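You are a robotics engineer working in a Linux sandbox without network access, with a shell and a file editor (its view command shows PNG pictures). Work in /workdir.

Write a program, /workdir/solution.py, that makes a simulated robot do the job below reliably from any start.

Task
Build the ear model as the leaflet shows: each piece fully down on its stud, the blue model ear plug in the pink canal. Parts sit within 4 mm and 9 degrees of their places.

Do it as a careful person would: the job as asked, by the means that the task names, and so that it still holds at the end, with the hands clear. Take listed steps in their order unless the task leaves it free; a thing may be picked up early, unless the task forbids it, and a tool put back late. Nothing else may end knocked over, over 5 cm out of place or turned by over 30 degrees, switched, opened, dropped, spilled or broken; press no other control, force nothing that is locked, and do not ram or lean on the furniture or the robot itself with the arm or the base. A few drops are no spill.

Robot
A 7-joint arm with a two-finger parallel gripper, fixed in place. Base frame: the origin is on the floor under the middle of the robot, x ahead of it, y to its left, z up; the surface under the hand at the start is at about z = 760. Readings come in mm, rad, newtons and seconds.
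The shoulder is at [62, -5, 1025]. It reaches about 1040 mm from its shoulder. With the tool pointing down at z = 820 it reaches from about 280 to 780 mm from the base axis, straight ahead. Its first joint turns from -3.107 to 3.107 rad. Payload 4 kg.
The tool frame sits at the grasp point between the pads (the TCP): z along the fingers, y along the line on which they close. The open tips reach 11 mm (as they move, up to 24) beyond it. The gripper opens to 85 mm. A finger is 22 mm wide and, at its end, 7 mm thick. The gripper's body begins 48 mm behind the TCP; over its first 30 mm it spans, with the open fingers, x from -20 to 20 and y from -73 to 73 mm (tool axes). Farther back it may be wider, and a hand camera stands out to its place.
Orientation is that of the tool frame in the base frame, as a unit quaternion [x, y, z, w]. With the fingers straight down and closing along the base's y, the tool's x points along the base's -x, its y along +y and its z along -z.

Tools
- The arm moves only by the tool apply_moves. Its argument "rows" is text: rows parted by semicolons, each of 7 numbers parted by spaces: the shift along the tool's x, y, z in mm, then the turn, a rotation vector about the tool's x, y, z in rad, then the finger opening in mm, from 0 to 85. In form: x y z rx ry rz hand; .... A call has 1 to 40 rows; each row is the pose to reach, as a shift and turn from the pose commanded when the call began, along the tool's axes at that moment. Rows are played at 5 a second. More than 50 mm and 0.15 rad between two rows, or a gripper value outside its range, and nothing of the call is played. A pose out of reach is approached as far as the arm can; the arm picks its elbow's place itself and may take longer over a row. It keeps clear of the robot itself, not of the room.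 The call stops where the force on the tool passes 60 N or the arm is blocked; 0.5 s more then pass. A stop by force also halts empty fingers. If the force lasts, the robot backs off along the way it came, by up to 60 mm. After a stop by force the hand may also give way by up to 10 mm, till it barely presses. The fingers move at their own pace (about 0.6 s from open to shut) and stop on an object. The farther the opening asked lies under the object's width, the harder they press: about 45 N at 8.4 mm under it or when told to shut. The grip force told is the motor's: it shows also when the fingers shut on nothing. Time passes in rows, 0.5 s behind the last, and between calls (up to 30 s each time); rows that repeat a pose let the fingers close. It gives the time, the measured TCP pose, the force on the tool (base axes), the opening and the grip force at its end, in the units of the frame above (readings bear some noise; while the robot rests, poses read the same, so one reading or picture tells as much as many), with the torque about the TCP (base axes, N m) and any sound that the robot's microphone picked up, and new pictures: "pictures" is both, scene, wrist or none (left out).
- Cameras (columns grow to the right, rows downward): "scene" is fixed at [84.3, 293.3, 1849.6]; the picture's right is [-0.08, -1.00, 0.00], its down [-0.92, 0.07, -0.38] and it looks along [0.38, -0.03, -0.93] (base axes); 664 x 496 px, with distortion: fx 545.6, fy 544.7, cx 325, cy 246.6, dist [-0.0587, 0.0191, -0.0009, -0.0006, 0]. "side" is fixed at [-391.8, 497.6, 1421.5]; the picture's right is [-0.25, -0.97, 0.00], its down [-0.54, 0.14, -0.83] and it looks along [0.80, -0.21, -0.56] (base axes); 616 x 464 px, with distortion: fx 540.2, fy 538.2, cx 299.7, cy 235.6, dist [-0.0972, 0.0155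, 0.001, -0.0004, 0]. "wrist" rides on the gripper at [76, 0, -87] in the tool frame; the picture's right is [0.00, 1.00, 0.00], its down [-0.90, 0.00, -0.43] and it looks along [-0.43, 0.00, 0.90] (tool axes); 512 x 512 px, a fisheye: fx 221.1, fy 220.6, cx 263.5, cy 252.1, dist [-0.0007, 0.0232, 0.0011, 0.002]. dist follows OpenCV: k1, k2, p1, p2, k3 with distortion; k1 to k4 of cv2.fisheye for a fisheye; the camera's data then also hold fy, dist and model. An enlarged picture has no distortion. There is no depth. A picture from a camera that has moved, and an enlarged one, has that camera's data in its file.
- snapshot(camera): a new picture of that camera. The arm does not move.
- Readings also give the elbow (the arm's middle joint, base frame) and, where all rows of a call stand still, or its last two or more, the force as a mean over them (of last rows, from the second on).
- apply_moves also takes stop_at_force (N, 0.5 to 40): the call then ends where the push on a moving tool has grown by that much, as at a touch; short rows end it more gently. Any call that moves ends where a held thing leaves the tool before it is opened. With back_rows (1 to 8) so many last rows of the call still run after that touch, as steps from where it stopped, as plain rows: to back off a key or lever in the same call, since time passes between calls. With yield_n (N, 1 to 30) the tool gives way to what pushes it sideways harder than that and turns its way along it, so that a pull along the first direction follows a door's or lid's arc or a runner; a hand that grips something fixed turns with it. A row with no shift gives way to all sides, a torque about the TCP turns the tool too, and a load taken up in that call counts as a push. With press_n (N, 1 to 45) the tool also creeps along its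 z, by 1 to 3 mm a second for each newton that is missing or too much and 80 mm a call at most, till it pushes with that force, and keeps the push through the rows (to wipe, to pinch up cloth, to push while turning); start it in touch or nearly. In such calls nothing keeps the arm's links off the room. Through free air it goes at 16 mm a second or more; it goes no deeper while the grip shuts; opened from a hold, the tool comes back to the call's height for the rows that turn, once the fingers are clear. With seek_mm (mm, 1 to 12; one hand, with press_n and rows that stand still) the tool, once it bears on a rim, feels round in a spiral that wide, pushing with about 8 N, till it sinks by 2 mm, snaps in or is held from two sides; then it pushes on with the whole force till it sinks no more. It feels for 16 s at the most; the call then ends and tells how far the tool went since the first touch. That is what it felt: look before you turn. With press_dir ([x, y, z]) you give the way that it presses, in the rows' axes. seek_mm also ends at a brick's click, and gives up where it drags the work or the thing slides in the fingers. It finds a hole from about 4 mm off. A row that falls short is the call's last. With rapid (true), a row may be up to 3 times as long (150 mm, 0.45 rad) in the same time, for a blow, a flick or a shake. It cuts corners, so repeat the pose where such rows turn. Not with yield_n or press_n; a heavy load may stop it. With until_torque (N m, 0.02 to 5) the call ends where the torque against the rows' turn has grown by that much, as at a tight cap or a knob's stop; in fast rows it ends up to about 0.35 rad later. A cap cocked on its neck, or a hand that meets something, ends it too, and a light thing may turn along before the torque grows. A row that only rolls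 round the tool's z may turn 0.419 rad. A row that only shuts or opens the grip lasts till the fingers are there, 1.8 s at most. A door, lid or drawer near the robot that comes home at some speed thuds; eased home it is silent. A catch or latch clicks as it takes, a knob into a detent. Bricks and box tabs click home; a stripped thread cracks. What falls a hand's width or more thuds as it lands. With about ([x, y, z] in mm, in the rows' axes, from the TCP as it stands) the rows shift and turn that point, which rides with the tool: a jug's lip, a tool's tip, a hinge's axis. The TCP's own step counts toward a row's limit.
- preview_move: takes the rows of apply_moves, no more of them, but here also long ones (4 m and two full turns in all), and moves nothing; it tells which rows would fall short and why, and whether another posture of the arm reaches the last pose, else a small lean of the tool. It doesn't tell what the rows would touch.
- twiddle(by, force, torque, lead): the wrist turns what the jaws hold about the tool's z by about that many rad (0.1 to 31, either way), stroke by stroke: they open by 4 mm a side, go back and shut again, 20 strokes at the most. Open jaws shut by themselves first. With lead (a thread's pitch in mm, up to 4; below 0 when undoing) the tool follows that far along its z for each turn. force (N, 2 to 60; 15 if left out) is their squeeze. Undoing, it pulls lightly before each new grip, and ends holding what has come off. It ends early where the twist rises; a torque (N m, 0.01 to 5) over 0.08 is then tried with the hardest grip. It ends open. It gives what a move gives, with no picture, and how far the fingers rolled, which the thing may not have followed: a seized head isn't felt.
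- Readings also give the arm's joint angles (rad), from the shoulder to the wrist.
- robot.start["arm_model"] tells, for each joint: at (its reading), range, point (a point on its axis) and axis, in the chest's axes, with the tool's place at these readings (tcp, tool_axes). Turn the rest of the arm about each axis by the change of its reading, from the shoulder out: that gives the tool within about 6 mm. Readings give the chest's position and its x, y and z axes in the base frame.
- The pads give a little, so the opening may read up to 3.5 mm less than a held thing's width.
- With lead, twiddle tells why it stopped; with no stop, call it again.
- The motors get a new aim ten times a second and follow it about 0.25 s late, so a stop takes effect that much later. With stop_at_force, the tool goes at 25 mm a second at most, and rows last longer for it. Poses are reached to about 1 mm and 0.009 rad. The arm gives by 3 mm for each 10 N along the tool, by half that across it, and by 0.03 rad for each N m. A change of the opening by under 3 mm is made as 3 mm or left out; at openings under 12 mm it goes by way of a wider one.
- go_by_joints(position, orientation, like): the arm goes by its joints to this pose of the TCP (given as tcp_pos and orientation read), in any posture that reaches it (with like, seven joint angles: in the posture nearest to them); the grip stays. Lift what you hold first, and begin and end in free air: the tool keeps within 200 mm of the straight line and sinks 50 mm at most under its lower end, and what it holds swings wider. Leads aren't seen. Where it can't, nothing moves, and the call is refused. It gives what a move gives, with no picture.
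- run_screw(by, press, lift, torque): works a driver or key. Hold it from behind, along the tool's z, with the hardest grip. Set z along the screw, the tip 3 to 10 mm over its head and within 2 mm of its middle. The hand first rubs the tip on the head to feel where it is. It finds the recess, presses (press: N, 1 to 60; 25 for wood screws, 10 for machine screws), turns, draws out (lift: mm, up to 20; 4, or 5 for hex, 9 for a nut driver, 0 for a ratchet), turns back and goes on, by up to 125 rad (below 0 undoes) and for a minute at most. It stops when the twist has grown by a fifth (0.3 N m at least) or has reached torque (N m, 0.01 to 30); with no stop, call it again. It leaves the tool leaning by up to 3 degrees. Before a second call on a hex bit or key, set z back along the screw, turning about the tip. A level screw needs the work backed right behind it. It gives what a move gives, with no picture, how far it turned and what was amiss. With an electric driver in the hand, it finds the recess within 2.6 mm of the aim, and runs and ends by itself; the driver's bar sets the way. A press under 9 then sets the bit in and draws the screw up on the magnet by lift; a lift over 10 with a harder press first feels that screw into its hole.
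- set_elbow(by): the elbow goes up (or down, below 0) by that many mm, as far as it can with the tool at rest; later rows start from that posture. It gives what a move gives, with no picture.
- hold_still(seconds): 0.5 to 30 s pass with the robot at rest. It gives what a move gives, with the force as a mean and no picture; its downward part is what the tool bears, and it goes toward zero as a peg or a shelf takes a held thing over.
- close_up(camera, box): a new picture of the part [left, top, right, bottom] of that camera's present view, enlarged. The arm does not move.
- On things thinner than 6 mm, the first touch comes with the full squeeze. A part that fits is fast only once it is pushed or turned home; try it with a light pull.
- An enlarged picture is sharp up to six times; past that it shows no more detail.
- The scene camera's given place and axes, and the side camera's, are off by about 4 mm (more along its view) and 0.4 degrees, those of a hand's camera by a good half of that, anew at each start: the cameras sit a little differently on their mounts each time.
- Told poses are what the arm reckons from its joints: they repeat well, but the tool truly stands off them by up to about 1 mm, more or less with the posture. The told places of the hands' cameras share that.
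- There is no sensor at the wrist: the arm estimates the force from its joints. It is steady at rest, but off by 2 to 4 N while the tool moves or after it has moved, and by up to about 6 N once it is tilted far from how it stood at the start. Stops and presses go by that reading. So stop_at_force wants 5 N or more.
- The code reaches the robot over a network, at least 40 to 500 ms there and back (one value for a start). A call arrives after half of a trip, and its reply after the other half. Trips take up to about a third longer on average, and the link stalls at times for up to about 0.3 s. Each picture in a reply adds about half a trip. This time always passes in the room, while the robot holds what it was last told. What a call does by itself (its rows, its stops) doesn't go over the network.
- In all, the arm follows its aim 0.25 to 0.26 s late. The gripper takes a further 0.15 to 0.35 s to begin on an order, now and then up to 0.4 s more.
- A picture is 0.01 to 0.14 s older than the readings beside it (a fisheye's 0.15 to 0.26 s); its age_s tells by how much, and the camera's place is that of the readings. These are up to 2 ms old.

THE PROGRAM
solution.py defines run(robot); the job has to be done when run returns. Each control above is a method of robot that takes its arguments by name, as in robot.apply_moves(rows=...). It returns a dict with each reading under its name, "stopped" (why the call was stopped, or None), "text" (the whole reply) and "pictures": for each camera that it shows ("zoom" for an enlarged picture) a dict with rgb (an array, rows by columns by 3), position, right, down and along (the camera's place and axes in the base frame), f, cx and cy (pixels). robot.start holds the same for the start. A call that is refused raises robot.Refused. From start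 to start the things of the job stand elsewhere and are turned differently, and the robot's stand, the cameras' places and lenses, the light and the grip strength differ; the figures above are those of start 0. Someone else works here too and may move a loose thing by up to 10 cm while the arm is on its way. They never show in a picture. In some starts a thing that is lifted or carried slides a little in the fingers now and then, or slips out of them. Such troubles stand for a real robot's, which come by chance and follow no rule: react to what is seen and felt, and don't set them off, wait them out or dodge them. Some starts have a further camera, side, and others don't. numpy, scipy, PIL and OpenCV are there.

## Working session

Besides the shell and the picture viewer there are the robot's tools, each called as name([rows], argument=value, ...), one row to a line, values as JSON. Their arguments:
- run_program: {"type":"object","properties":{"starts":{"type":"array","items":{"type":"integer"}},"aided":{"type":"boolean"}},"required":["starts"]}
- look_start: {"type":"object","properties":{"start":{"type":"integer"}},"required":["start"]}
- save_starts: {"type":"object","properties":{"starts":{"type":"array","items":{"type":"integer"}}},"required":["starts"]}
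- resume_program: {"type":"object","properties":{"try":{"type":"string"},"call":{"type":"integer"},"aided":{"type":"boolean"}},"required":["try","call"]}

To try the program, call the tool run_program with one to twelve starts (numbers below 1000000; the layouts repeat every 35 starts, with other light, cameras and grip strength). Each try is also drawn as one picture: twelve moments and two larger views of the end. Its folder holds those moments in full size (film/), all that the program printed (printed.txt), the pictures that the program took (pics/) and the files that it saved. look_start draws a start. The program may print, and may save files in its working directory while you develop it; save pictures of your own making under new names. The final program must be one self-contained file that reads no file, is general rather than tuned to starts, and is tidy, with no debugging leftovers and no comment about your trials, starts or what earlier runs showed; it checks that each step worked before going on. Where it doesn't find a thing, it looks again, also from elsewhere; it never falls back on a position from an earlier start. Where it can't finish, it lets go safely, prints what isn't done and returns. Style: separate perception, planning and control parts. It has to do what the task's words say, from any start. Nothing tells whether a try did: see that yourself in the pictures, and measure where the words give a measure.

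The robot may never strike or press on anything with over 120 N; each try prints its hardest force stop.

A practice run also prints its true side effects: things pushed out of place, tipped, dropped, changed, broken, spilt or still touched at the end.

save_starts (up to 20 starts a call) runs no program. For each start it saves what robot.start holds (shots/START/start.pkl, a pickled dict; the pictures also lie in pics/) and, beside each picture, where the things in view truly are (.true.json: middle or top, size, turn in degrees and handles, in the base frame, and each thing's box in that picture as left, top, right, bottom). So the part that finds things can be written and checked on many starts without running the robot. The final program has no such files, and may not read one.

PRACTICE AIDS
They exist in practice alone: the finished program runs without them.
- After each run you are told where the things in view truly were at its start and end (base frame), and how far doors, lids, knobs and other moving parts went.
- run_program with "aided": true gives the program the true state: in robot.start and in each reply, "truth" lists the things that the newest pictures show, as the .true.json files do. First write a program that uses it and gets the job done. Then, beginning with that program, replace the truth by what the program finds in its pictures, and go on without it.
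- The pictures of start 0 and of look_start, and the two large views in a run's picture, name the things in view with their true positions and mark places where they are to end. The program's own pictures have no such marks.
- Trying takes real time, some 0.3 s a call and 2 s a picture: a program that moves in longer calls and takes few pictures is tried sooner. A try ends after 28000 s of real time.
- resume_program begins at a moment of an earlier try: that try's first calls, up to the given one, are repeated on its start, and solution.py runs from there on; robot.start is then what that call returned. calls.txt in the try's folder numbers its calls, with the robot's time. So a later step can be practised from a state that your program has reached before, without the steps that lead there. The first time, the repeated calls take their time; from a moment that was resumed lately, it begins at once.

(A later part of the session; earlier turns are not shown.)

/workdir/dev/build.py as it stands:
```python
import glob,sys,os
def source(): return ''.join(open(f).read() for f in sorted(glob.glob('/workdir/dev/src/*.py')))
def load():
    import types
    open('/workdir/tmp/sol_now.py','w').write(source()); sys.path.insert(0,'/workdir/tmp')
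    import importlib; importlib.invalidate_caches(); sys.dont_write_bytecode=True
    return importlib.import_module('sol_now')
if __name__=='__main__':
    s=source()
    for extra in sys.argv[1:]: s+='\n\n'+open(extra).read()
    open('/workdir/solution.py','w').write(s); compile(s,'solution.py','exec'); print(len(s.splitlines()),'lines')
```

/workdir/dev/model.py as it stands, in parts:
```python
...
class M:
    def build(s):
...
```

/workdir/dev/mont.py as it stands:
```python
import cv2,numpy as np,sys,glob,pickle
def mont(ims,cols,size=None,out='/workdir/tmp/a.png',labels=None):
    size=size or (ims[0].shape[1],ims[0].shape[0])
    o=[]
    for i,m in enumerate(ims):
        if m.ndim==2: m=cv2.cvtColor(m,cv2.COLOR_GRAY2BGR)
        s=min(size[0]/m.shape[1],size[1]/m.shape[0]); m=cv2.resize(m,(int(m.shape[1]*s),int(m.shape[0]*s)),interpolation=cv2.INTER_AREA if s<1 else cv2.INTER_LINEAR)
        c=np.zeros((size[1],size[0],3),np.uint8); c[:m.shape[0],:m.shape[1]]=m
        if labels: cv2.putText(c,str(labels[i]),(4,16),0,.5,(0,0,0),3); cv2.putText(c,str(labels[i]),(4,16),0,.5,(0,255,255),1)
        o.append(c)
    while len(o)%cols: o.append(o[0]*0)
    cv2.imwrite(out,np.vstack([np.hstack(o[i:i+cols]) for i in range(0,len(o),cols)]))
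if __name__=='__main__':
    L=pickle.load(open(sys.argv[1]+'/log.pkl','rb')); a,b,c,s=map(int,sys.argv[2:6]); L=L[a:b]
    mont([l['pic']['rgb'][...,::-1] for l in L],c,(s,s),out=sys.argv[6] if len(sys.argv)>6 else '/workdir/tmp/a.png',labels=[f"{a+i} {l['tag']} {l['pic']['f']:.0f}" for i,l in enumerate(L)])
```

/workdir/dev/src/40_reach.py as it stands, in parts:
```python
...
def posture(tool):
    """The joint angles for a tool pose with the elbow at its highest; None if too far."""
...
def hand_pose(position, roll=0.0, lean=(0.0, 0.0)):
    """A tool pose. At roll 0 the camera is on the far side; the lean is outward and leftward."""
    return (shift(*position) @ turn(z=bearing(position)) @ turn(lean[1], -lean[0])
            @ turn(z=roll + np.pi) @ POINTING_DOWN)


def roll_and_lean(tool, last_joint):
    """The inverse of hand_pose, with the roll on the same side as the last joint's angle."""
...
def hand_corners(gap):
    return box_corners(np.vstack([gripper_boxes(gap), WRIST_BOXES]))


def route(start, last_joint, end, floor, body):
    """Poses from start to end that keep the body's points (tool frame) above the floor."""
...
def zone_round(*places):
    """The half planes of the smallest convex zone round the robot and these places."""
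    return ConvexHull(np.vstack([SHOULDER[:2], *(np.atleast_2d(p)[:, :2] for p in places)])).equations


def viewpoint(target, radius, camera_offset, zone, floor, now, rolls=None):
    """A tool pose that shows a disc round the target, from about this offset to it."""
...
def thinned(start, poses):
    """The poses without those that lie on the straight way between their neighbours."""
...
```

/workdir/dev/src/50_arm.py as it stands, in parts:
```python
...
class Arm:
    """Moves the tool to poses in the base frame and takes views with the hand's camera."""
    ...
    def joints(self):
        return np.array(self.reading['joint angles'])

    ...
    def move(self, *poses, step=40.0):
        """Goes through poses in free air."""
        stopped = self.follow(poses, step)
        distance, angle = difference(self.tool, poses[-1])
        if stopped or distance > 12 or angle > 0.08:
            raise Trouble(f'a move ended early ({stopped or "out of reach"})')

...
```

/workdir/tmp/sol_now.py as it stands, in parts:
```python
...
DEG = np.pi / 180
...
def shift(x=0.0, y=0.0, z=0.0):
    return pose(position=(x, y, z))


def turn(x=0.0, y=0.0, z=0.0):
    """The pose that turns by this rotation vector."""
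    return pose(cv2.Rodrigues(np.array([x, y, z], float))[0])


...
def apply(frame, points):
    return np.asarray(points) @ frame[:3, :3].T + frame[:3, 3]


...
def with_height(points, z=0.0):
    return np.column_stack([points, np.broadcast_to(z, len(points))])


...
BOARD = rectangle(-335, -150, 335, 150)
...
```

run_program(starts=[6,19,25,33,28,1,8,22], aided=true)

```text
start 6: the program ran to its end; ended at 134 s after 71 calls; force stops 0; side effects: none; picture: runs/010_start6/film.png
truly, at the start (base frame, mm): ear model base middle [340.0, -120.0, 778.0], turned -90.0 degrees; outer ear middle [433.0, 100.0, 779.0], turned -84.0 degrees; wide canal piece middle [298.0, 111.0, 777.0], turned 80.0 degrees; narrow canal piece middle [252.0, -320.0, 777.0], turned -146.0 degrees; eardrum middle [468.0, -232.0, 776.0], turned -38.0 degrees; hammer bone middle [301.0, 275.0, 769.0], turned 163.0 degrees; anvil bone middle [338.0, -380.0, 777.0], turned 147.0 degrees; stirrup bone middle [497.0, 37.0, 776.0], turned -16.0 degrees; balance organ middle [509.0, -329.0, 778.0], turned -67.0 degrees; cochlea middle [482.0, -451.0, 780.0], turned -160.0 degrees; nerve middle [415.0, 254.0, 769.0], turned 140.0 degrees; throat tube middle [219.0, -412.0, 772.0], turned 123.0 degrees; model ear plug middle [544.0, 174.0, 770.0], turned -90.0 degrees; ear model leaflet middle [692.0, -45.0, 893.0], turned -98.0 degrees; walnut work board middle [380.0, -120.0, 764.0], turned -90.0 degrees
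truly, at the end (base frame, mm): ear model base middle [340.0, -120.0, 778.0], turned -90.0 degrees; outer ear middle [433.0, 100.0, 779.0], turned -84.0 degrees; wide canal piece middle [298.0, 111.0, 777.0], turned 80.0 degrees; narrow canal piece middle [252.0, -320.0, 777.0], turned -146.0 degrees; eardrum middle [468.0, -232.0, 776.0], turned -38.0 degrees; hammer bone middle [301.0, 275.0, 769.0], turned 163.0 degrees; anvil bone middle [338.0, -380.0, 777.0], turned 147.0 degrees; stirrup bone middle [497.0, 37.0, 776.0], turned -16.0 degrees; balance organ middle [509.0, -329.0, 778.0], turned -67.0 degrees; cochlea middle [482.0, -451.0, 780.0], turned -160.0 degrees; nerve middle [415.0, 254.0, 769.0], turned 140.0 degrees; throat tube middle [219.0, -412.0, 772.0], turned 123.0 degrees; model ear plug middle [544.0, 174.0, 770.0], turned -90.0 degrees; demonstration ear block middle [515.0, 384.0, 781.0], turned -90.0 degrees; walnut work board middle [380.0, -120.0, 764.0], turned -90.0 degrees; ear model leaflet middle [692.0, -45.0, 893.0], turned -98.0 degrees
truly, parts that move: right mouse button slides from 0 (shut) to 1 (open) mm: -0 at the start, -0 to -0 on the way, -0 at the end
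plate [ 340.01 -120.07  786.57] -89.98 0.06 [340.0, -120.0, 778.0] -90.0 mount [ 1.35  1.1  -6.96] [ 0.21  0.19 -0.16] 0.8755269912366381 1.753936767578125
board [ 384.  -114.   772.6] -89.73412565017631

start 19: the program ran to its end; ended at 128 s after 74 calls; force stops 0; side effects: none; picture: runs/010_start19/film.png
truly, at the start (base frame, mm): ear model base middle [390.0, -70.0, 778.0], turned -90.0 degrees; outer ear middle [568.0, 100.0, 779.0], turned 167.0 degrees; wide canal piece middle [368.0, 148.0, 777.0], turned 0.0 degrees; narrow canal piece middle [434.0, -322.0, 777.0], turned 96.0 degrees; eardrum middle [567.0, -123.0, 776.0], turned -78.0 degrees; hammer bone middle [584.0, 281.0, 767.0], turned -155.0 degrees; anvil bone middle [326.0, -378.0, 777.0], turned -171.0 degrees; stirrup bone middle [524.0, -228.0, 776.0], turned -157.0 degrees; balance organ middle [606.0, -266.0, 775.0], turned 119.0 degrees; cochlea middle [319.0, -478.0, 772.0], turned -106.0 degrees; nerve middle [523.0, 334.0, 769.0], turned 16.0 degrees; throat tube middle [287.0, -291.0, 777.0], turned -122.0 degrees; model ear plug middle [376.0, 227.0, 777.0], turned -177.0 degrees; walnut work board middle [430.0, -70.0, 764.0], turned -90.0 degrees; camera swivel arm middle [606.0, -635.0, 1143.0], turned to -0.0 degrees (shut -90.0, open 90.0); pocket camera middle [600.0, -651.0, 1094.0], turned -112.0 degrees
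truly, at the end (base frame, mm): ear model base middle [390.0, -70.0, 778.0], turned -90.0 degrees; outer ear middle [568.0, 100.0, 779.0], turned 167.0 degrees; wide canal piece middle [368.0, 148.0, 777.0], turned 0.0 degrees; narrow canal piece middle [434.0, -322.0, 777.0], turned 96.0 degrees; eardrum middle [567.0, -123.0, 776.0], turned -78.0 degrees; hammer bone middle [584.0, 281.0, 767.0], turned -155.0 degrees; anvil bone middle [326.0, -378.0, 777.0], turned -171.0 degrees; stirrup bone middle [524.0, -228.0, 776.0], turned -157.0 degrees; balance organ middle [606.0, -266.0, 775.0], turned 119.0 degrees; cochlea middle [319.0, -478.0, 772.0], turned -106.0 degrees; nerve middle [523.0, 334.0, 769.0], turned 16.0 degrees; throat tube middle [287.0, -291.0, 777.0], turned -122.0 degrees; model ear plug middle [376.0, 227.0, 777.0], turned -177.0 degrees; walnut work board middle [430.0, -70.0, 764.0], turned -90.0 degrees; demonstration ear block middle [565.0, 434.0, 781.0], turned -90.0 degrees
truly, parts that move: camera swivel arm turns from -90 (shut) to 90 (open) degrees: -0 at the start, -0 to -0 on the way, -0 at the end; right mouse button slides from 0 (shut) to 1 (open) mm: -0 at the start, -0 to -0 on the way, -0 at the end; left mouse button slides from 0 (shut) to 1 (open) mm: -0 at the start, -0 to -0 on the way, -0 at the end
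plate [389.97 -70.4  780.62] -89.58 0.07 [390.0, -70.0, 778.0] -90.0 mount [ 0.82 -0.88  5.72] [-0.04  0.13 -0.62] 0.8328068872839368 1.6843323707580566
board [432.9 -64.1 766.6] -89.33181689295988

start 25: the program ran to its end; ended at 138 s after 78 calls; force stops 0; side effects: none; picture: runs/010_start25/film.png
truly, at the start (base frame, mm): ear model base middle [390.0, -270.0, 778.0], turned -90.0 degrees; outer ear middle [483.0, -50.0, 779.0], turned -84.0 degrees; wide canal piece middle [368.0, -52.0, 777.0], turned 0.0 degrees; narrow canal piece middle [418.0, -662.0, 769.0], turned -68.0 degrees; eardrum middle [264.0, -190.0, 766.0], turned -96.0 degrees; hammer bone middle [316.0, 52.0, 777.0], turned -66.0 degrees; anvil bone middle [313.0, -499.0, 777.0], turned -133.0 degrees; stirrup bone middle [563.0, -380.0, 776.0], turned -76.0 degrees; balance organ middle [568.0, -682.0, 770.0], turned -116.0 degrees; cochlea middle [331.0, -670.0, 772.0], turned -111.0 degrees; nerve middle [587.0, 135.0, 769.0], turned -9.0 degrees; throat tube middle [419.0, -556.0, 777.0], turned -174.0 degrees; model ear plug middle [597.0, 60.0, 774.0], turned -137.0 degrees; walnut work board middle [430.0, -270.0, 764.0], turned -90.0 degrees
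truly, at the end (base frame, mm): ear model base middle [390.0, -270.0, 778.0], turned -90.0 degrees; outer ear middle [483.0, -50.0, 779.0], turned -84.0 degrees; wide canal piece middle [368.0, -52.0, 777.0], turned 0.0 degrees; narrow canal piece middle [418.0, -662.0, 769.0], turned -68.0 degrees; eardrum middle [264.0, -190.0, 766.0], turned -96.0 degrees; hammer bone middle [316.0, 52.0, 777.0], turned -66.0 degrees; anvil bone middle [313.0, -499.0, 777.0], turned -133.0 degrees; stirrup bone middle [563.0, -380.0, 776.0], turned -76.0 degrees; balance organ middle [568.0, -682.0, 770.0], turned -116.0 degrees; cochlea middle [331.0, -670.0, 772.0], turned -111.0 degrees; nerve middle [587.0, 135.0, 769.0], turned -9.0 degrees; throat tube middle [419.0, -556.0, 777.0], turned -174.0 degrees; model ear plug middle [597.0, 60.0, 774.0], turned -137.0 degrees; demonstration ear block middle [565.0, 234.0, 781.0], turned -90.0 degrees; walnut work board middle [430.0, -270.0, 764.0], turned -90.0 degrees; ear model leaflet middle [780.0, -140.0, 893.0], turned -88.0 degrees
truly, parts that move: right mouse button slides from 0 (shut) to 1 (open) mm: -0 at the start, -0 to -0 on the way, -0 at the end; mouse wheel turns from 0 (shut) to 360 (open) degrees: -0 at the start, -0 to -0 on the way, -0 at the end; camera swivel arm turns from -90 (shut) to 90 (open) degrees: -0 at the start, -0 to -0 on the way, -0 at the end; left mouse button slides from 0 (shut) to 1 (open) mm: -0 at the start, -0 to -0 on the way, -0 at the end
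plate [ 389.69 -269.53  781.57] -90.12 0.28 [390.0, -270.0, 778.0] -90.0 mount [-0.24 -0.29 -3.95] [-0.15  0.14  0.25] 0.7919015969575915 1.7847685813903809
board [ 433.6 -271.6  767.4] -89.61959019148063

start 33: the program ran to its end; ended at 118 s after 64 calls; force stops 0; side effects: none; picture: runs/010_start33/film.png
truly, at the start (base frame, mm): ear model base middle [413.0, 223.0, 778.0], turned -45.0 degrees; outer ear middle [453.0, 431.0, 779.0], turned 164.0 degrees; wide canal piece middle [243.0, 362.0, 777.0], turned 45.0 degrees; narrow canal piece middle [508.0, 36.0, 777.0], turned -139.0 degrees; eardrum middle [553.0, 334.0, 776.0], turned -94.0 degrees; hammer bone middle [299.0, 524.0, 777.0], turned 14.0 degrees; anvil bone middle [562.0, -12.0, 777.0], turned -168.0 degrees; stirrup bone middle [383.0, 64.0, 768.0], turned 103.0 degrees; balance organ middle [642.0, 141.0, 778.0], turned -170.0 degrees; cochlea middle [720.0, 204.0, 777.0], turned -170.0 degrees; nerve middle [153.0, 504.0, 769.0], turned -43.0 degrees; throat tube middle [678.0, -32.0, 769.0], turned 114.0 degrees; model ear plug middle [364.0, 608.0, 769.0], turned 143.0 degrees; walnut work board middle [441.0, 251.0, 764.0], turned -45.0 degrees; table tripod middle [939.0, -19.0, 942.0], turned -45.0 degrees; pocket camera middle [955.0, -36.0, 1094.0], turned -67.0 degrees
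truly, at the end (base frame, mm): ear model base middle [413.0, 223.0, 778.0], turned -45.0 degrees; outer ear middle [453.0, 431.0, 779.0], turned 164.0 degrees; wide canal piece middle [243.0, 362.0, 777.0], turned 45.0 degrees; narrow canal piece middle [508.0, 36.0, 777.0], turned -139.0 degrees; eardrum middle [553.0, 334.0, 776.0], turned -94.0 degrees; hammer bone middle [299.0, 524.0, 777.0], turned 14.0 degrees; anvil bone middle [562.0, -12.0, 777.0], turned -168.0 degrees; stirrup bone middle [383.0, 64.0, 768.0], turned 103.0 degrees; balance organ middle [642.0, 141.0, 778.0], turned -170.0 degrees; cochlea middle [720.0, 204.0, 777.0], turned -170.0 degrees; nerve middle [153.0, 504.0, 769.0], turned -43.0 degrees; throat tube middle [678.0, -32.0, 769.0], turned 114.0 degrees; model ear plug middle [364.0, 608.0, 769.0], turned 143.0 degrees; demonstration ear block middle [163.0, 706.0, 781.0], turned -45.0 degrees; walnut work board middle [441.0, 251.0, 764.0], turned -45.0 degrees; ear model leaflet middle [650.0, 555.0, 893.0], turned -43.0 degrees
truly, parts that move: right mouse button slides from 0 (shut) to 1 (open) mm: -0 at the start, -0 to -0 on the way, -0 at the end; camera swivel arm turns from -90 (shut) to 90 (open) degrees: -0 at the start, -0 to -0 on the way, -0 at the end
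plate [412.19 222.84 779.69] -44.88 0.08 [413.0, 223.0, 778.0] -45.0 mount [-0.95  0.07  2.14] [-0.15 -0.   -0.42] 0.900818968585728 1.7263550758361816
board [447.5 248.4 765.6] -44.88310627509024

start 28: the program ran to its end; ended at 126 s after 74 calls; force stops 0; side effects: none; picture: runs/010_start28/film.png
truly, at the start (base frame, mm): ear model base middle [338.0, -222.0, 778.0], turned -90.0 degrees; outer ear middle [484.0, -88.0, 779.0], turned 157.0 degrees; wide canal piece middle [318.0, 12.0, 777.0], turned -88.0 degrees; narrow canal piece middle [388.0, -579.0, 769.0], turned 157.0 degrees; eardrum middle [503.0, -367.0, 776.0], turned 35.0 degrees; hammer bone middle [270.0, 123.0, 767.0], turned -153.0 degrees; anvil bone middle [275.0, -426.0, 777.0], turned 117.0 degrees; stirrup bone middle [482.0, -239.0, 776.0], turned 157.0 degrees; balance organ middle [535.0, -461.0, 777.0], turned -119.0 degrees; cochlea middle [467.0, -613.0, 772.0], turned -179.0 degrees; nerve middle [520.0, 195.0, 769.0], turned 12.0 degrees; throat tube middle [302.0, -539.0, 777.0], turned -11.0 degrees; model ear plug middle [416.0, 119.0, 776.0], turned 78.0 degrees
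truly, at the end (base frame, mm): ear model base middle [338.0, -222.0, 778.0], turned -90.0 degrees; outer ear middle [484.0, -88.0, 779.0], turned 157.0 degrees; wide canal piece middle [340.0, 68.0, 777.0], turned -88.0 degrees; narrow canal piece middle [388.0, -579.0, 769.0], turned 157.0 degrees; eardrum middle [503.0, -367.0, 776.0], turned 35.0 degrees; hammer bone middle [270.0, 123.0, 767.0], turned -153.0 degrees; anvil bone middle [275.0, -426.0, 777.0], turned 117.0 degrees; stirrup bone middle [482.0, -239.0, 776.0], turned 157.0 degrees; balance organ middle [535.0, -461.0, 777.0], turned -119.0 degrees; cochlea middle [467.0, -613.0, 772.0], turned -179.0 degrees; nerve middle [520.0, 195.0, 769.0], turned 12.0 degrees; throat tube middle [302.0, -539.0, 777.0], turned -11.0 degrees; model ear plug middle [416.0, 119.0, 776.0], turned 78.0 degrees; demonstration ear block middle [515.0, 284.0, 781.0], turned -90.0 degrees; walnut work board middle [378.0, -222.0, 764.0], turned -90.0 degrees; ear model leaflet middle [702.0, -135.0, 893.0], turned -93.0 degrees
truly, parts that move: right mouse button slides from 0 (shut) to 1 (open) mm: -0 at the start, -0 to -0 on the way, -0 at the end; mouse wheel turns from 0 (shut) to 360 (open) degrees: -0 at the start, -0 to -0 on the way, -0 at the end
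plate [ 339.36 -222.27  780.75] -89.63 0.14 [338.0, -222.0, 778.0] -90.0 mount [-0.25  0.58  2.2 ] [ 0.16  0.14 -0.1 ] 0.7337746870289132 0.4982271194458008
board [ 383.3 -214.   766.8] -89.13433662092618

start 1: the program crashed; ended at 36 s after 19 calls; force stops 0; side effects: none; picture: runs/010_start1/film.png
truly, at the start (base frame, mm): ear model base middle [431.0, 191.0, 778.0], turned -45.0 degrees; outer ear middle [423.0, 460.0, 779.0], turned 81.0 degrees; wide canal piece middle [262.0, 340.0, 777.0], turned -31.0 degrees; narrow canal piece middle [762.0, 159.0, 769.0], turned -151.0 degrees; eardrum middle [570.0, 275.0, 776.0], turned 33.0 degrees; hammer bone middle [341.0, 560.0, 775.0], turned 119.0 degrees; anvil bone middle [751.0, -51.0, 769.0], turned -14.0 degrees; stirrup bone middle [652.0, 215.0, 776.0], turned -58.0 degrees; balance organ middle [559.0, 7.0, 778.0], turned 76.0 degrees; cochlea middle [860.0, 61.0, 772.0], turned 18.0 degrees; nerve middle [123.0, 486.0, 769.0], turned 145.0 degrees; throat tube middle [686.0, -136.0, 769.0], turned -159.0 degrees; model ear plug middle [165.0, 375.0, 777.0], turned -158.0 degrees; walnut work board middle [460.0, 219.0, 764.0], turned -45.0 degrees
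truly, at the end (base frame, mm): ear model base middle [431.0, 191.0, 778.0], turned -45.0 degrees; outer ear middle [423.0, 460.0, 779.0], turned 81.0 degrees; wide canal piece middle [262.0, 340.0, 777.0], turned -31.0 degrees; narrow canal piece middle [762.0, 159.0, 769.0], turned -151.0 degrees; eardrum middle [570.0, 275.0, 776.0], turned 33.0 degrees; hammer bone middle [341.0, 560.0, 775.0], turned 119.0 degrees; anvil bone middle [751.0, -51.0, 769.0], turned -14.0 degrees; stirrup bone middle [652.0, 215.0, 776.0], turned -58.0 degrees; balance organ middle [559.0, 7.0, 778.0], turned 76.0 degrees; cochlea middle [860.0, 61.0, 772.0], turned 18.0 degrees; nerve middle [123.0, 486.0, 769.0], turned 145.0 degrees; throat tube middle [686.0, -136.0, 769.0], turned -159.0 degrees; model ear plug middle [165.0, 375.0, 777.0], turned -158.0 degrees; walnut work board middle [460.0, 219.0, 764.0], turned -45.0 degrees; ear model leaflet middle [705.0, 486.0, 893.0], turned -45.0 degrees; demonstration ear block middle [199.0, 671.0, 781.0], turned -45.0 degrees
plate [430.81 190.57 779.44] -45.04 0.22 [431.0, 191.0, 778.0] -45.0 mount [ 0.08 -0.42  6.57] [-0.15  0.4   0.14] 0.9159800097168371 1.4464967250823975
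Traceback (most recent call last):
  File "solution.py", line 1098, in run
    t=apply(plate,[x,y,-14]); go(viewpoint(t,140,np.array([0,0,330.]),zone,floor,arm.tool)); v=arm.look(ring(t,170)); sv.append(v); log['survey'].append(keep(v))
                              ~~^^^^^^^^^^^^^^^^^^^^^^^^^^^^^^^^^^^^^^^^^^^^^^^^^^^^^^^^^^^
  File "solution.py", line 1086, in go
    arm.travel(T,floor); q=posture(T); log.setdefault('q',[]).append((arm.joints,q,difference(arm.tool,T)))
    ~~~~~~~~~~^^^^^^^^^
  File "solution.py", line 1047, in travel
    self.move(*thinned(self.tool, poses), step=45 if load is None else 30)
    ~~~~~~~~~^^^^^^^^^^^^^^^^^^^^^^^^^^^^^^^^^^^^^^^^^^^^^^^^^^^^^^^^^^^^^
  File "solution.py", line 1022, in move
    raise Trouble(f'a move ended early ({stopped or "out of reach"})')
<run_path>.Trouble: a move ended early (out of reach)

start 8: the program ran to its end; ended at 120 s after 68 calls; force stops 0; side effects: none; picture: runs/010_start8/film.png
truly, at the start (base frame, mm): ear model base middle [467.0, 156.0, 778.0], turned -45.0 degrees; outer ear middle [377.0, 377.0, 779.0], turned -39.0 degrees; wide canal piece middle [288.0, 285.0, 777.0], turned -75.0 degrees; narrow canal piece middle [588.0, -20.0, 777.0], turned 11.0 degrees; eardrum middle [649.0, 166.0, 776.0], turned -156.0 degrees; hammer bone middle [284.0, 553.0, 769.0], turned 8.0 degrees; anvil bone middle [601.0, -111.0, 777.0], turned 56.0 degrees; stirrup bone middle [594.0, 187.0, 776.0], turned -59.0 degrees; balance organ middle [810.0, 112.0, 774.0], turned 87.0 degrees; cochlea middle [658.0, 25.0, 780.0], turned 86.0 degrees; nerve middle [361.0, 596.0, 769.0], turned 23.0 degrees; throat tube middle [867.0, 7.0, 769.0], turned -5.0 degrees; model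 ear plug middle [288.0, 420.0, 777.0], turned -151.0 degrees; walnut work board middle [495.0, 184.0, 764.0], turned -45.0 degrees; ear model leaflet middle [637.0, 502.0, 893.0], turned -41.0 degrees
truly, at the end (base frame, mm): ear model base middle [467.0, 156.0, 778.0], turned -45.0 degrees; outer ear middle [377.0, 377.0, 779.0], turned -39.0 degrees; wide canal piece middle [288.0, 285.0, 777.0], turned -75.0 degrees; narrow canal piece middle [588.0, -20.0, 777.0], turned 11.0 degrees; eardrum middle [649.0, 166.0, 776.0], turned -156.0 degrees; hammer bone middle [284.0, 553.0, 769.0], turned 8.0 degrees; anvil bone middle [601.0, -111.0, 777.0], turned 56.0 degrees; stirrup bone middle [594.0, 187.0, 776.0], turned -59.0 degrees; balance organ middle [810.0, 112.0, 774.0], turned 87.0 degrees; cochlea middle [658.0, 25.0, 780.0], turned 86.0 degrees; nerve middle [361.0, 596.0, 769.0], turned 23.0 degrees; throat tube middle [867.0, 7.0, 769.0], turned -5.0 degrees; model ear plug middle [288.0, 420.0, 777.0], turned -151.0 degrees; walnut work board middle [495.0, 184.0, 764.0], turned -45.0 degrees
truly, parts that move: ear plug case lid turns from 0 (shut) to 170 (open) degrees: 26 at the start, 26 to 26 on the way, 26 at the end; right mouse button slides from 0 (shut) to 1 (open) mm: -0 at the start, -0 to -0 on the way, -0 at the end; mouse wheel turns from 0 (shut) to 360 (open) degrees: -0 at the start, -0 to -0 on the way, -0 at the end; left mouse button slides from 0 (shut) to 1 (open) mm: -0 at the start, -0 to -0 on the way, -0 at the end
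plate [466.56 155.77 782.22] -44.79 0.07 [467.0, 156.0, 778.0] -45.0 mount [-0.66 -0.27  1.57] [-0.04  0.18 -0.07] 0.7278491509459251 1.7198786735534668
board [494.  190.5 768.2] -44.29456848937033

start 22: the program ran to its end; ended at 152 s after 86 calls; force stops 0; side effects: none; picture: runs/010_start22/film.png
truly, at the start (base frame, mm): ear model base middle [343.0, -274.0, 778.0], turned -90.0 degrees; outer ear middle [437.0, -55.0, 779.0], turned -84.0 degrees; wide canal piece middle [322.0, -56.0, 777.0], turned 0.0 degrees; narrow canal piece middle [398.0, -613.0, 777.0], turned 65.0 degrees; eardrum middle [500.0, -141.0, 776.0], turned -60.0 degrees; hammer bone middle [338.0, 78.0, 773.0], turned 15.0 degrees; anvil bone middle [427.0, -509.0, 777.0], turned -8.0 degrees; stirrup bone middle [522.0, -220.0, 776.0], turned -148.0 degrees; balance organ middle [518.0, -463.0, 778.0], turned -144.0 degrees; cochlea middle [539.0, -598.0, 778.0], turned 123.0 degrees; nerve middle [392.0, 118.0, 769.0], turned 70.0 degrees; throat tube middle [235.0, -542.0, 777.0], turned -18.0 degrees; model ear plug middle [562.0, 116.0, 769.0], turned -144.0 degrees; walnut work board middle [383.0, -275.0, 764.0], turned -90.0 degrees
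truly, at the end (base frame, mm): ear model base middle [343.0, -274.0, 778.0], turned -90.0 degrees; outer ear middle [437.0, -55.0, 779.0], turned -84.0 degrees; wide canal piece middle [322.0, -56.0, 777.0], turned 0.0 degrees; narrow canal piece middle [398.0, -613.0, 777.0], turned 65.0 degrees; eardrum middle [500.0, -141.0, 776.0], turned -60.0 degrees; hammer bone middle [338.0, 78.0, 773.0], turned 15.0 degrees; anvil bone middle [427.0, -509.0, 777.0], turned -8.0 degrees; stirrup bone middle [522.0, -220.0, 776.0], turned -148.0 degrees; balance organ middle [518.0, -463.0, 778.0], turned -144.0 degrees; cochlea middle [539.0, -598.0, 778.0], turned 123.0 degrees; nerve middle [392.0, 118.0, 769.0], turned 70.0 degrees; throat tube middle [235.0, -542.0, 777.0], turned -18.0 degrees; model ear plug middle [562.0, 116.0, 769.0], turned -144.0 degrees; demonstration ear block middle [515.0, 234.0, 781.0], turned -90.0 degrees; walnut work board middle [383.0, -275.0, 764.0], turned -90.0 degrees; ear model leaflet middle [696.0, -273.0, 893.0], turned -93.0 degrees
truly, parts that move: right mouse button slides from 0 (shut) to 1 (open) mm: -0 at the start, -0 to -0 on the way, -0 at the end; camera swivel arm turns from -90 (shut) to 90 (open) degrees: -0 at the start, -0 to -0 on the way, -0 at the end; mouse wheel turns from 0 (shut) to 360 (open) degrees: -0 at the start, -0 to -0 on the way, -0 at the end; left mouse button slides from 0 (shut) to 1 (open) mm: -0 at the start, -0 to -0 on the way, -0 at the end
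plate [ 341.84 -274.28  781.28] -90.64 0.28 [343.0, -274.0, 778.0] -90.0 mount [ 3.03  1.84 -3.7 ] [-0.12  0.03 -0.25] 0.8797621586025526 1.5534858703613281
board [ 387.8 -268.8  767.1] -89.3932976912798
```

```bash
cd /workdir; cat > tmp/v.py <<'E'
import sys,re; sys.path.insert(0,'/workdir/dev')
import build; build.load(); from sol_now import *
import pickle,glob
plate=shift(431,191,780)@turn(z=-45*DEG); zone=zone_round(apply(plate,with_height(BOARD+(0,30))))
now=hand_pose((450,200,900),-1.6)
for x,y in [(-350,-20),(-350,170),(-115,160),(115,160),(350,170),(350,-20),(0,-50)]:
    T=viewpoint(apply(plate,[x,y,-14]),140,np.array([0,0,330.]),zone,830,now)
    R=route(now,posture(now)[6],T,830,hand_corners(85)); print(x,y,np.round(T[:3,3]),np.round(roll_and_lean(T,0),2),[None if posture(p) is None else round(posture(p)[3],2) for p in R]); now=T
print(open('runs/010_start1/calls.txt').read()[-200:])
for f in glob.glob('runs/010*/log.pkl'):
    L=pickle.load(open(f,'rb')); q=np.array([a-b for a,b,c in L['q']]); print(f,np.round(abs(q).max(0),2),np.round(np.max([c for a,b,c in L['q']],0),3))
from mont import mont
L=pickle.load(open('runs/010_start6/log.pkl','rb'))
mont([v['picture']['rgb'][...,::-1] for v in L['calib'][:1]+L['survey']],4,(380,380))
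E
rm -f tmp/a.png; python tmp/v.py
```

```text
-350 -20 [  94.  415. 1009.] [-1.37 -0.    0.  ] [np.float64(1.76), np.float64(1.8), np.float64(1.8), np.float64(1.79), np.float64(1.77), np.float64(1.76), np.float64(1.74), np.float64(1.72), np.float64(1.71), np.float64(1.69), np.float64(1.67), np.float64(1.65), np.float64(1.63)]
-350 170 [ 228.  562. 1009.] [-1.32 -0.    0.  ] [np.float64(1.63), np.float64(1.59), np.float64(1.54), np.float64(1.5), np.float64(1.45), np.float64(1.4), np.float64(1.35), np.float64(1.29), np.float64(1.23), np.float64(1.17), np.float64(1.1), np.float64(1.03), np.float64(0.95)]
-115 160 [ 399.  425. 1009.] [-1.46 -0.    0.  ] [np.float64(0.95), np.float64(0.98), np.float64(1.02), np.float64(1.04), np.float64(1.07), np.float64(1.09), np.float64(1.11), np.float64(1.12), np.float64(1.14), np.float64(1.15), np.float64(1.15), np.float64(1.16), np.float64(1.16)]
115 160 [ 590.  290. 1009.] [-1.58 -0.    0.  ] [np.float64(1.16), np.float64(1.15), np.float64(1.14), np.float64(1.13), np.float64(1.11), np.float64(1.09), np.float64(1.07), np.float64(1.05), np.float64(1.01), np.float64(0.98), np.float64(0.94), np.float64(0.9), np.float64(0.85)]
350 170 [751. 103. 998.] [-0.66  0.2  -0.01] [np.float64(0.85), np.float64(0.85), np.float64(0.86), np.float64(0.85), np.float64(0.85), np.float64(0.84), np.float64(0.83), np.float64(0.81), np.float64(0.79), np.float64(0.77), np.float64(0.74), np.float64(0.71), np.float64(0.67)]
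350 -20 [ 610.  -18. 1009.] [-0.75 -0.    0.  ] [np.float64(0.67), np.float64(0.73), np.float64(0.77), np.float64(0.82), np.float64(0.86), np.float64(0.9), np.float64(0.94), np.float64(0.98), np.float64(1.01), np.float64(1.04), np.float64(1.07), np.float64(1.1), np.float64(1.13)]
0 -50 [ 324.  179. 1009.] [-0.91 -0.    0.  ] [np.float64(1.13), np.float64(1.23), np.float64(1.33), np.float64(1.42), np.float64(1.5), np.float64(1.57), np.float64(1.64), np.float64(1.7), np.float64(1.75), np.float64(1.8), np.float64(1.84), np.float64(1.88), np.float64(1.91)]
.5 s apply_moves
11 21.6 s set_elbow
12 21.9 s close_up
13 28.4 s apply_moves
14 29.7 s set_elbow
15 30.1 s close_up
16 31.9 s apply_moves
17 33.1 s set_elbow
18 33.4 s close_up
19 35.6 s apply_moves

runs/010_start25/log.pkl [0.55 0.07 0.63 0.02 0.41 0.05 0.44] [2.35  0.009]
runs/010_start6/log.pkl [0.46 0.07 0.58 0.02 0.39 0.05 0.41] [2.508 0.009]
runs/010_start28/log.pkl [1.   0.1  1.13 0.02 0.42 0.06 0.42] [2.724 0.01 ]
runs/010_start22/log.pkl [1.03 0.08 1.1  0.02 0.43 0.06 0.32] [2.582 0.01 ]
runs/010_start19/log.pkl [0.8  0.09 0.9  0.03 0.39 0.04 0.41] [2.116 0.009]
runs/010_start33/log.pkl [0.47 0.06 0.59 0.02 0.39 0.04 0.39] [2.317 0.009]
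runs/010_start8/log.pkl [0.39 0.04 0.52 0.03 0.29 0.04 0.28] [2.526 0.012]
```

View /workdir/tmp/a.png

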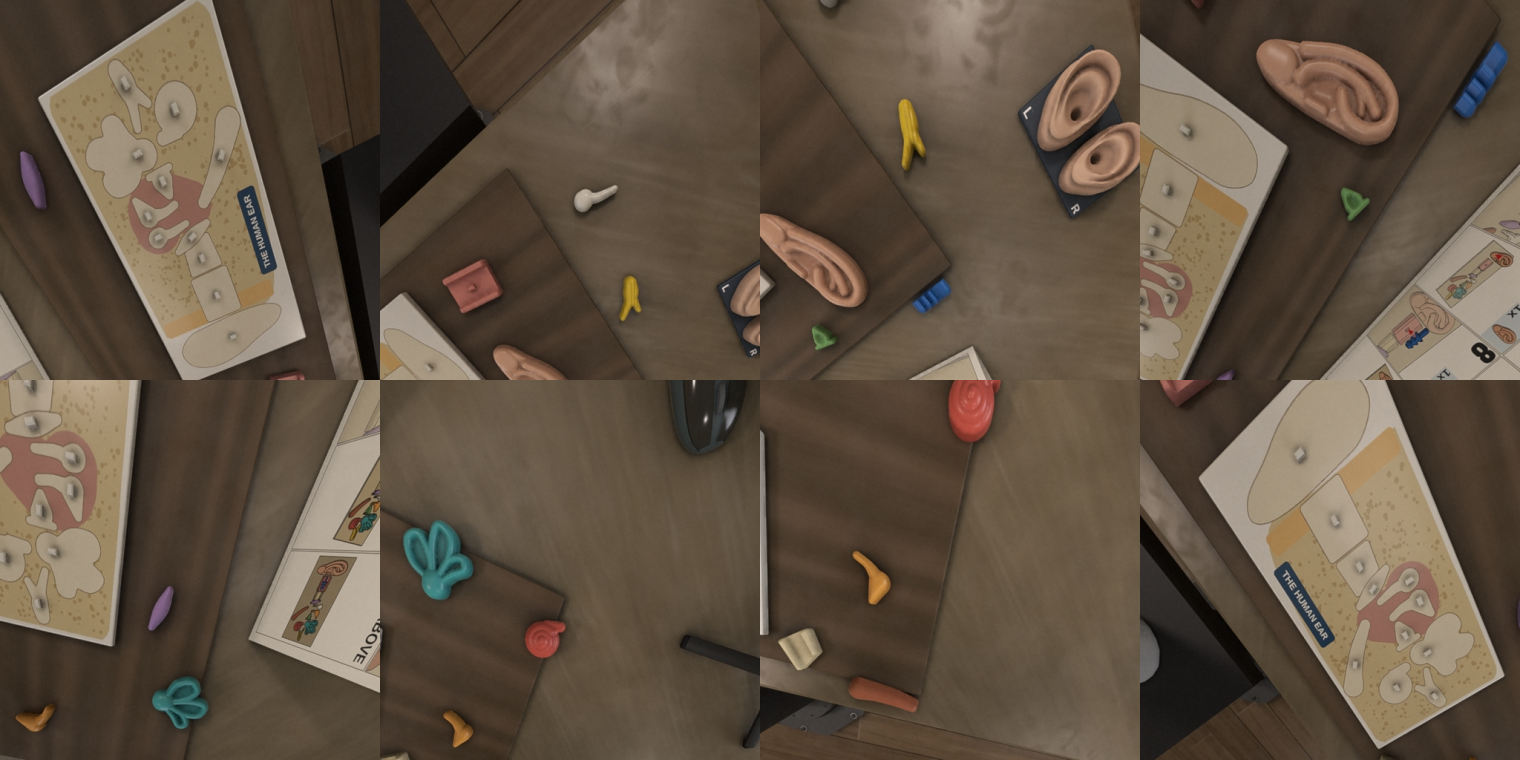

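```bash
cd /workdir && cat > tmp/r.py <<'E'
def run(robot):
    arm=Arm.__new__(Arm); arm.robot=robot; arm.reading=robot.start; arm.opening=85
    def show(t): print(t,np.round(arm.joints,2),np.round(posture(arm.tool),2),arm.reading['elbow'],arm.reading['tcp_pos'],np.round(roll_and_lean(arm.tool,arm.joints[6]),2))
    show('now'); print(robot.start['text'][:300])
    for by in (250,40,40):
        arm.reading=robot.set_elbow(by=by); show(by); print(arm.reading['text'][:120])
E
python dev/build.py tmp/r.py
```

```text
1082 lines
```

resume_program(try="010_start1", call=19)

```text
start 1: the program ran to its end; ended at 39 s after 3 calls; force stops 0; side effects: none; picture: runs/011_start1/film.png
truly, at the start (base frame, mm): ear model base middle [431.0, 191.0, 778.0], turned -45.0 degrees; outer ear middle [423.0, 460.0, 779.0], turned 81.0 degrees; wide canal piece middle [262.0, 340.0, 777.0], turned -31.0 degrees; narrow canal piece middle [762.0, 159.0, 769.0], turned -151.0 degrees; eardrum middle [570.0, 275.0, 776.0], turned 33.0 degrees; hammer bone middle [341.0, 560.0, 775.0], turned 119.0 degrees; anvil bone middle [751.0, -51.0, 769.0], turned -14.0 degrees; stirrup bone middle [652.0, 215.0, 776.0], turned -58.0 degrees; balance organ middle [559.0, 7.0, 778.0], turned 76.0 degrees; cochlea middle [860.0, 61.0, 772.0], turned 18.0 degrees; nerve middle [123.0, 486.0, 769.0], turned 145.0 degrees; throat tube middle [686.0, -136.0, 769.0], turned -159.0 degrees; model ear plug middle [165.0, 375.0, 777.0], turned -158.0 degrees; walnut work board middle [460.0, 219.0, 764.0], turned -45.0 degrees
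truly, at the end (base frame, mm): ear model base middle [431.0, 191.0, 778.0], turned -45.0 degrees; outer ear middle [423.0, 460.0, 779.0], turned 81.0 degrees; wide canal piece middle [262.0, 340.0, 777.0], turned -31.0 degrees; narrow canal piece middle [762.0, 159.0, 769.0], turned -151.0 degrees; eardrum middle [570.0, 275.0, 776.0], turned 33.0 degrees; hammer bone middle [341.0, 560.0, 775.0], turned 119.0 degrees; anvil bone middle [751.0, -51.0, 769.0], turned -14.0 degrees; stirrup bone middle [652.0, 215.0, 776.0], turned -58.0 degrees; balance organ middle [559.0, 7.0, 778.0], turned 76.0 degrees; cochlea middle [860.0, 61.0, 772.0], turned 18.0 degrees; nerve middle [123.0, 486.0, 769.0], turned 145.0 degrees; throat tube middle [686.0, -136.0, 769.0], turned -159.0 degrees; model ear plug middle [165.0, 375.0, 777.0], turned -158.0 degrees; walnut work board middle [460.0, 219.0, 764.0], turned -45.0 degrees; ear model leaflet middle [705.0, 486.0, 893.0], turned -45.0 degrees; demonstration ear block middle [199.0, 671.0, 781.0], turned -45.0 degrees
now [ 3.06 -0.94  1.69  1.82  0.98  1.33 -2.6 ] [ 0.74  0.45  0.    1.79 -0.    0.89 -1.72] [397.1, -15.1, 1277.0] [377.5, 293.1, 899.2] [-1.72  0.01  0.  ]
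clock: 35.6
tcp_pos: [377.5, 293.1, 899.2]
orientation: [0.883, -0.469, 0.0, -0.004]
force: [0.7, -1.7, 1.5]
torque: [0.14, 0.19, 0.0]
finger_gap: 85.2
gripper_force: 0.1
joint angles: [3.06, -0.942, 1.686, 1.817, 0.979, 1.328, -2.602]
elbow: [397.1, -15.1, 1277.0]
out of reach, approached as far as
250 [ 3.06 -0.94  1.69  1.82  0.98  1.33 -2.6 ] [ 0.74  0.45  0.    1.79 -0.    0.9  -1.72] [397.1, -15.1, 1277.0] [377.6, 293.1, 899.0] [-1.72  0.01  0.  ]
clock: 36.8
tcp_pos: [377.6, 293.1, 899.0]
orientation: [0.883, -0.469, 0.0, -0.003]
force: [0.7, -1.6, 1.3]
torque: [0.
40 [ 3.06 -0.94  1.69  1.82  0.98  1.33 -2.6 ] [ 0.74  0.45  0.    1.79 -0.    0.9  -1.72] [397.1, -15.1, 1277.0] [377.7, 293.1, 899.1] [-1.72  0.01  0.  ]
clock: 37.9
tcp_pos: [377.7, 293.1, 899.1]
orientation: [0.883, -0.469, 0.0, -0.003]
force: [0.7, -1.7, 1.3]
torque: [0.
40 [ 3.06 -0.94  1.69  1.82  0.98  1.33 -2.6 ] [ 0.74  0.45  0.    1.79 -0.    0.9  -1.72] [397.1, -15.1, 1277.0] [377.7, 293.1, 899.1] [-1.72  0.01  0.  ]
clock: 39.0
tcp_pos: [377.7, 293.1, 899.1]
orientation: [0.883, -0.469, 0.0, -0.003]
force: [0.7, -1.6, 1.3]
torque: [0.
```

```bash
cd /workdir && cat > tmp/r.py <<'E'
def run(robot):
    arm=Arm.__new__(Arm); arm.robot=robot; arm.reading=robot.start; arm.opening=85
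    def show(t): print(t,arm.reading['clock'],np.round(arm.joints,2),np.round(posture(arm.tool),2),np.round(arm.reading['tcp_pos']))
    def fix(T):
        try: arm.reading=robot.go_by_joints(position=T[:3,3].tolist(),orientation=Rotation.from_matrix(T[:3,:3]).as_quat().tolist(),like=posture(T).tolist()); show('fix')
        except robot.Refused as e: print(e)
    show('now'); fix(arm.tool)
    for p,r in [((330,180,850),2.5),((330,-60,850),2.5),((330,-60,850),-2.5),((200,330,850),-2.5),((700,0,850),2.5)]:
        T=hand_pose(p,r); arm.move(*thinned(arm.tool,route(arm.tool,arm.joints[6],T,830,hand_corners(85)))); show('moved'); fix(T)
E
python dev/build.py tmp/r.py
```

```text
1085 lines
```

resume_program(try="010_start1", call=19)

```text
start 1: the program ran to its end; ended at 95 s after 12 calls; force stops 0; side effects: none; picture: runs/012_start1/film.png
truly, at the start (base frame, mm): ear model base middle [431.0, 191.0, 778.0], turned -45.0 degrees; outer ear middle [423.0, 460.0, 779.0], turned 81.0 degrees; wide canal piece middle [262.0, 340.0, 777.0], turned -31.0 degrees; narrow canal piece middle [762.0, 159.0, 769.0], turned -151.0 degrees; eardrum middle [570.0, 275.0, 776.0], turned 33.0 degrees; hammer bone middle [341.0, 560.0, 775.0], turned 119.0 degrees; anvil bone middle [751.0, -51.0, 769.0], turned -14.0 degrees; stirrup bone middle [652.0, 215.0, 776.0], turned -58.0 degrees; balance organ middle [559.0, 7.0, 778.0], turned 76.0 degrees; cochlea middle [860.0, 61.0, 772.0], turned 18.0 degrees; nerve middle [123.0, 486.0, 769.0], turned 145.0 degrees; throat tube middle [686.0, -136.0, 769.0], turned -159.0 degrees; model ear plug middle [165.0, 375.0, 777.0], turned -158.0 degrees; walnut work board middle [460.0, 219.0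, 764.0], turned -45.0 degrees
truly, at the end (base frame, mm): ear model base middle [431.0, 191.0, 778.0], turned -45.0 degrees; outer ear middle [423.0, 460.0, 779.0], turned 81.0 degrees; wide canal piece middle [262.0, 340.0, 777.0], turned -31.0 degrees; narrow canal piece middle [762.0, 159.0, 769.0], turned -151.0 degrees; eardrum middle [570.0, 275.0, 776.0], turned 33.0 degrees; hammer bone middle [341.0, 560.0, 775.0], turned 119.0 degrees; anvil bone middle [751.0, -51.0, 769.0], turned -14.0 degrees; stirrup bone middle [652.0, 215.0, 776.0], turned -58.0 degrees; balance organ middle [559.0, 7.0, 778.0], turned 76.0 degrees; cochlea middle [860.0, 61.0, 772.0], turned 18.0 degrees; nerve middle [123.0, 486.0, 769.0], turned 145.0 degrees; throat tube middle [686.0, -136.0, 769.0], turned -159.0 degrees; model ear plug middle [165.0, 375.0, 777.0], turned -158.0 degrees; right mouse button middle [956.0, 173.0, 785.0], slid to -0.0 (shut 0.0, open 1.0); table tripod middle [975.0, -54.0, 942.0], turned -45.0 degrees; mouse wheel middle [970.0, 169.0, 784.0], turned to -0.0 degrees (shut 0.0, open 360.0)
truly, parts that move: right mouse button slides from 0 (shut) to 1 (open) mm: -0 at the start, -0 to -0 on the way, -0 at the end; mouse wheel turns from 0 (shut) to 360 (open) degrees: -0 at the start, -0 to -0 on the way, -0 at the end
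now 35.6 [ 3.06 -0.94  1.69  1.82  0.98  1.33 -2.6 ] [ 0.74  0.45  0.    1.79 -0.    0.89 -1.72] [378. 293. 899.]
fix 42.5 [ 0.76  0.45  0.03  1.79 -0.02  0.9  -1.7 ] [ 0.74  0.45  0.    1.79 -0.01  0.89 -1.72] [377. 293. 899.]
moved 50.9 [-0.16  0.6  -1.04  2.16  0.75  0.8   1.72] [0.59 0.36 0.   2.19 0.   0.59 2.5 ] [331. 180. 850.]
fix 54.6 [ 0.56  0.36 -0.03  2.18  0.02  0.61  2.49] [0.59 0.36 0.   2.18 0.   0.61 2.5 ] [330. 180. 850.]
moved 58.0 [-0.04  0.27  0.23  2.34 -0.13  0.53  2.66] [-0.23  0.28  0.    2.34 -0.01  0.52  2.51] [328. -60. 849.]
fix 59.8 [-0.25  0.28 -0.02  2.32  0.    0.54  2.5 ] [-0.22  0.28  0.    2.33 -0.01  0.54  2.51] [330. -60. 850.]
moved 71.5 [ 0.74  0.56  1.34  2.35 -0.78  0.82 -1.56] [-0.22  0.28  0.    2.32 -0.    0.54 -2.5 ] [330. -60. 850.]
fix 75.9 [-0.19  0.28  0.03  2.33 -0.01  0.54 -2.49] [-0.21  0.28  0.    2.33  0.01  0.54 -2.51] [330. -60. 850.]
moved 80.6 [ 0.86  0.45 -0.41  2.07  0.29  0.67 -2.8 ] [ 1.17  0.41  0.    2.08  0.01  0.65 -2.52] [200. 330. 851.]
fix 82.7 [ 1.18  0.41  0.02  2.08 -0.01  0.65 -2.48] [ 1.17  0.41  0.    2.08  0.    0.65 -2.5 ] [200. 330. 850.]
moved 91.2 [-0.3   1.11 -0.88  0.94  0.78  1.37  2.12] [ 0.    0.96  0.    0.96 -0.    1.22  2.5 ] [699.   0. 849.]
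fix 94.4 [-0.01  0.96 -0.04  0.96  0.04  1.23  2.48] [0.   0.96 0.   0.96 0.   1.22 2.49] [700.   0. 850.]
```

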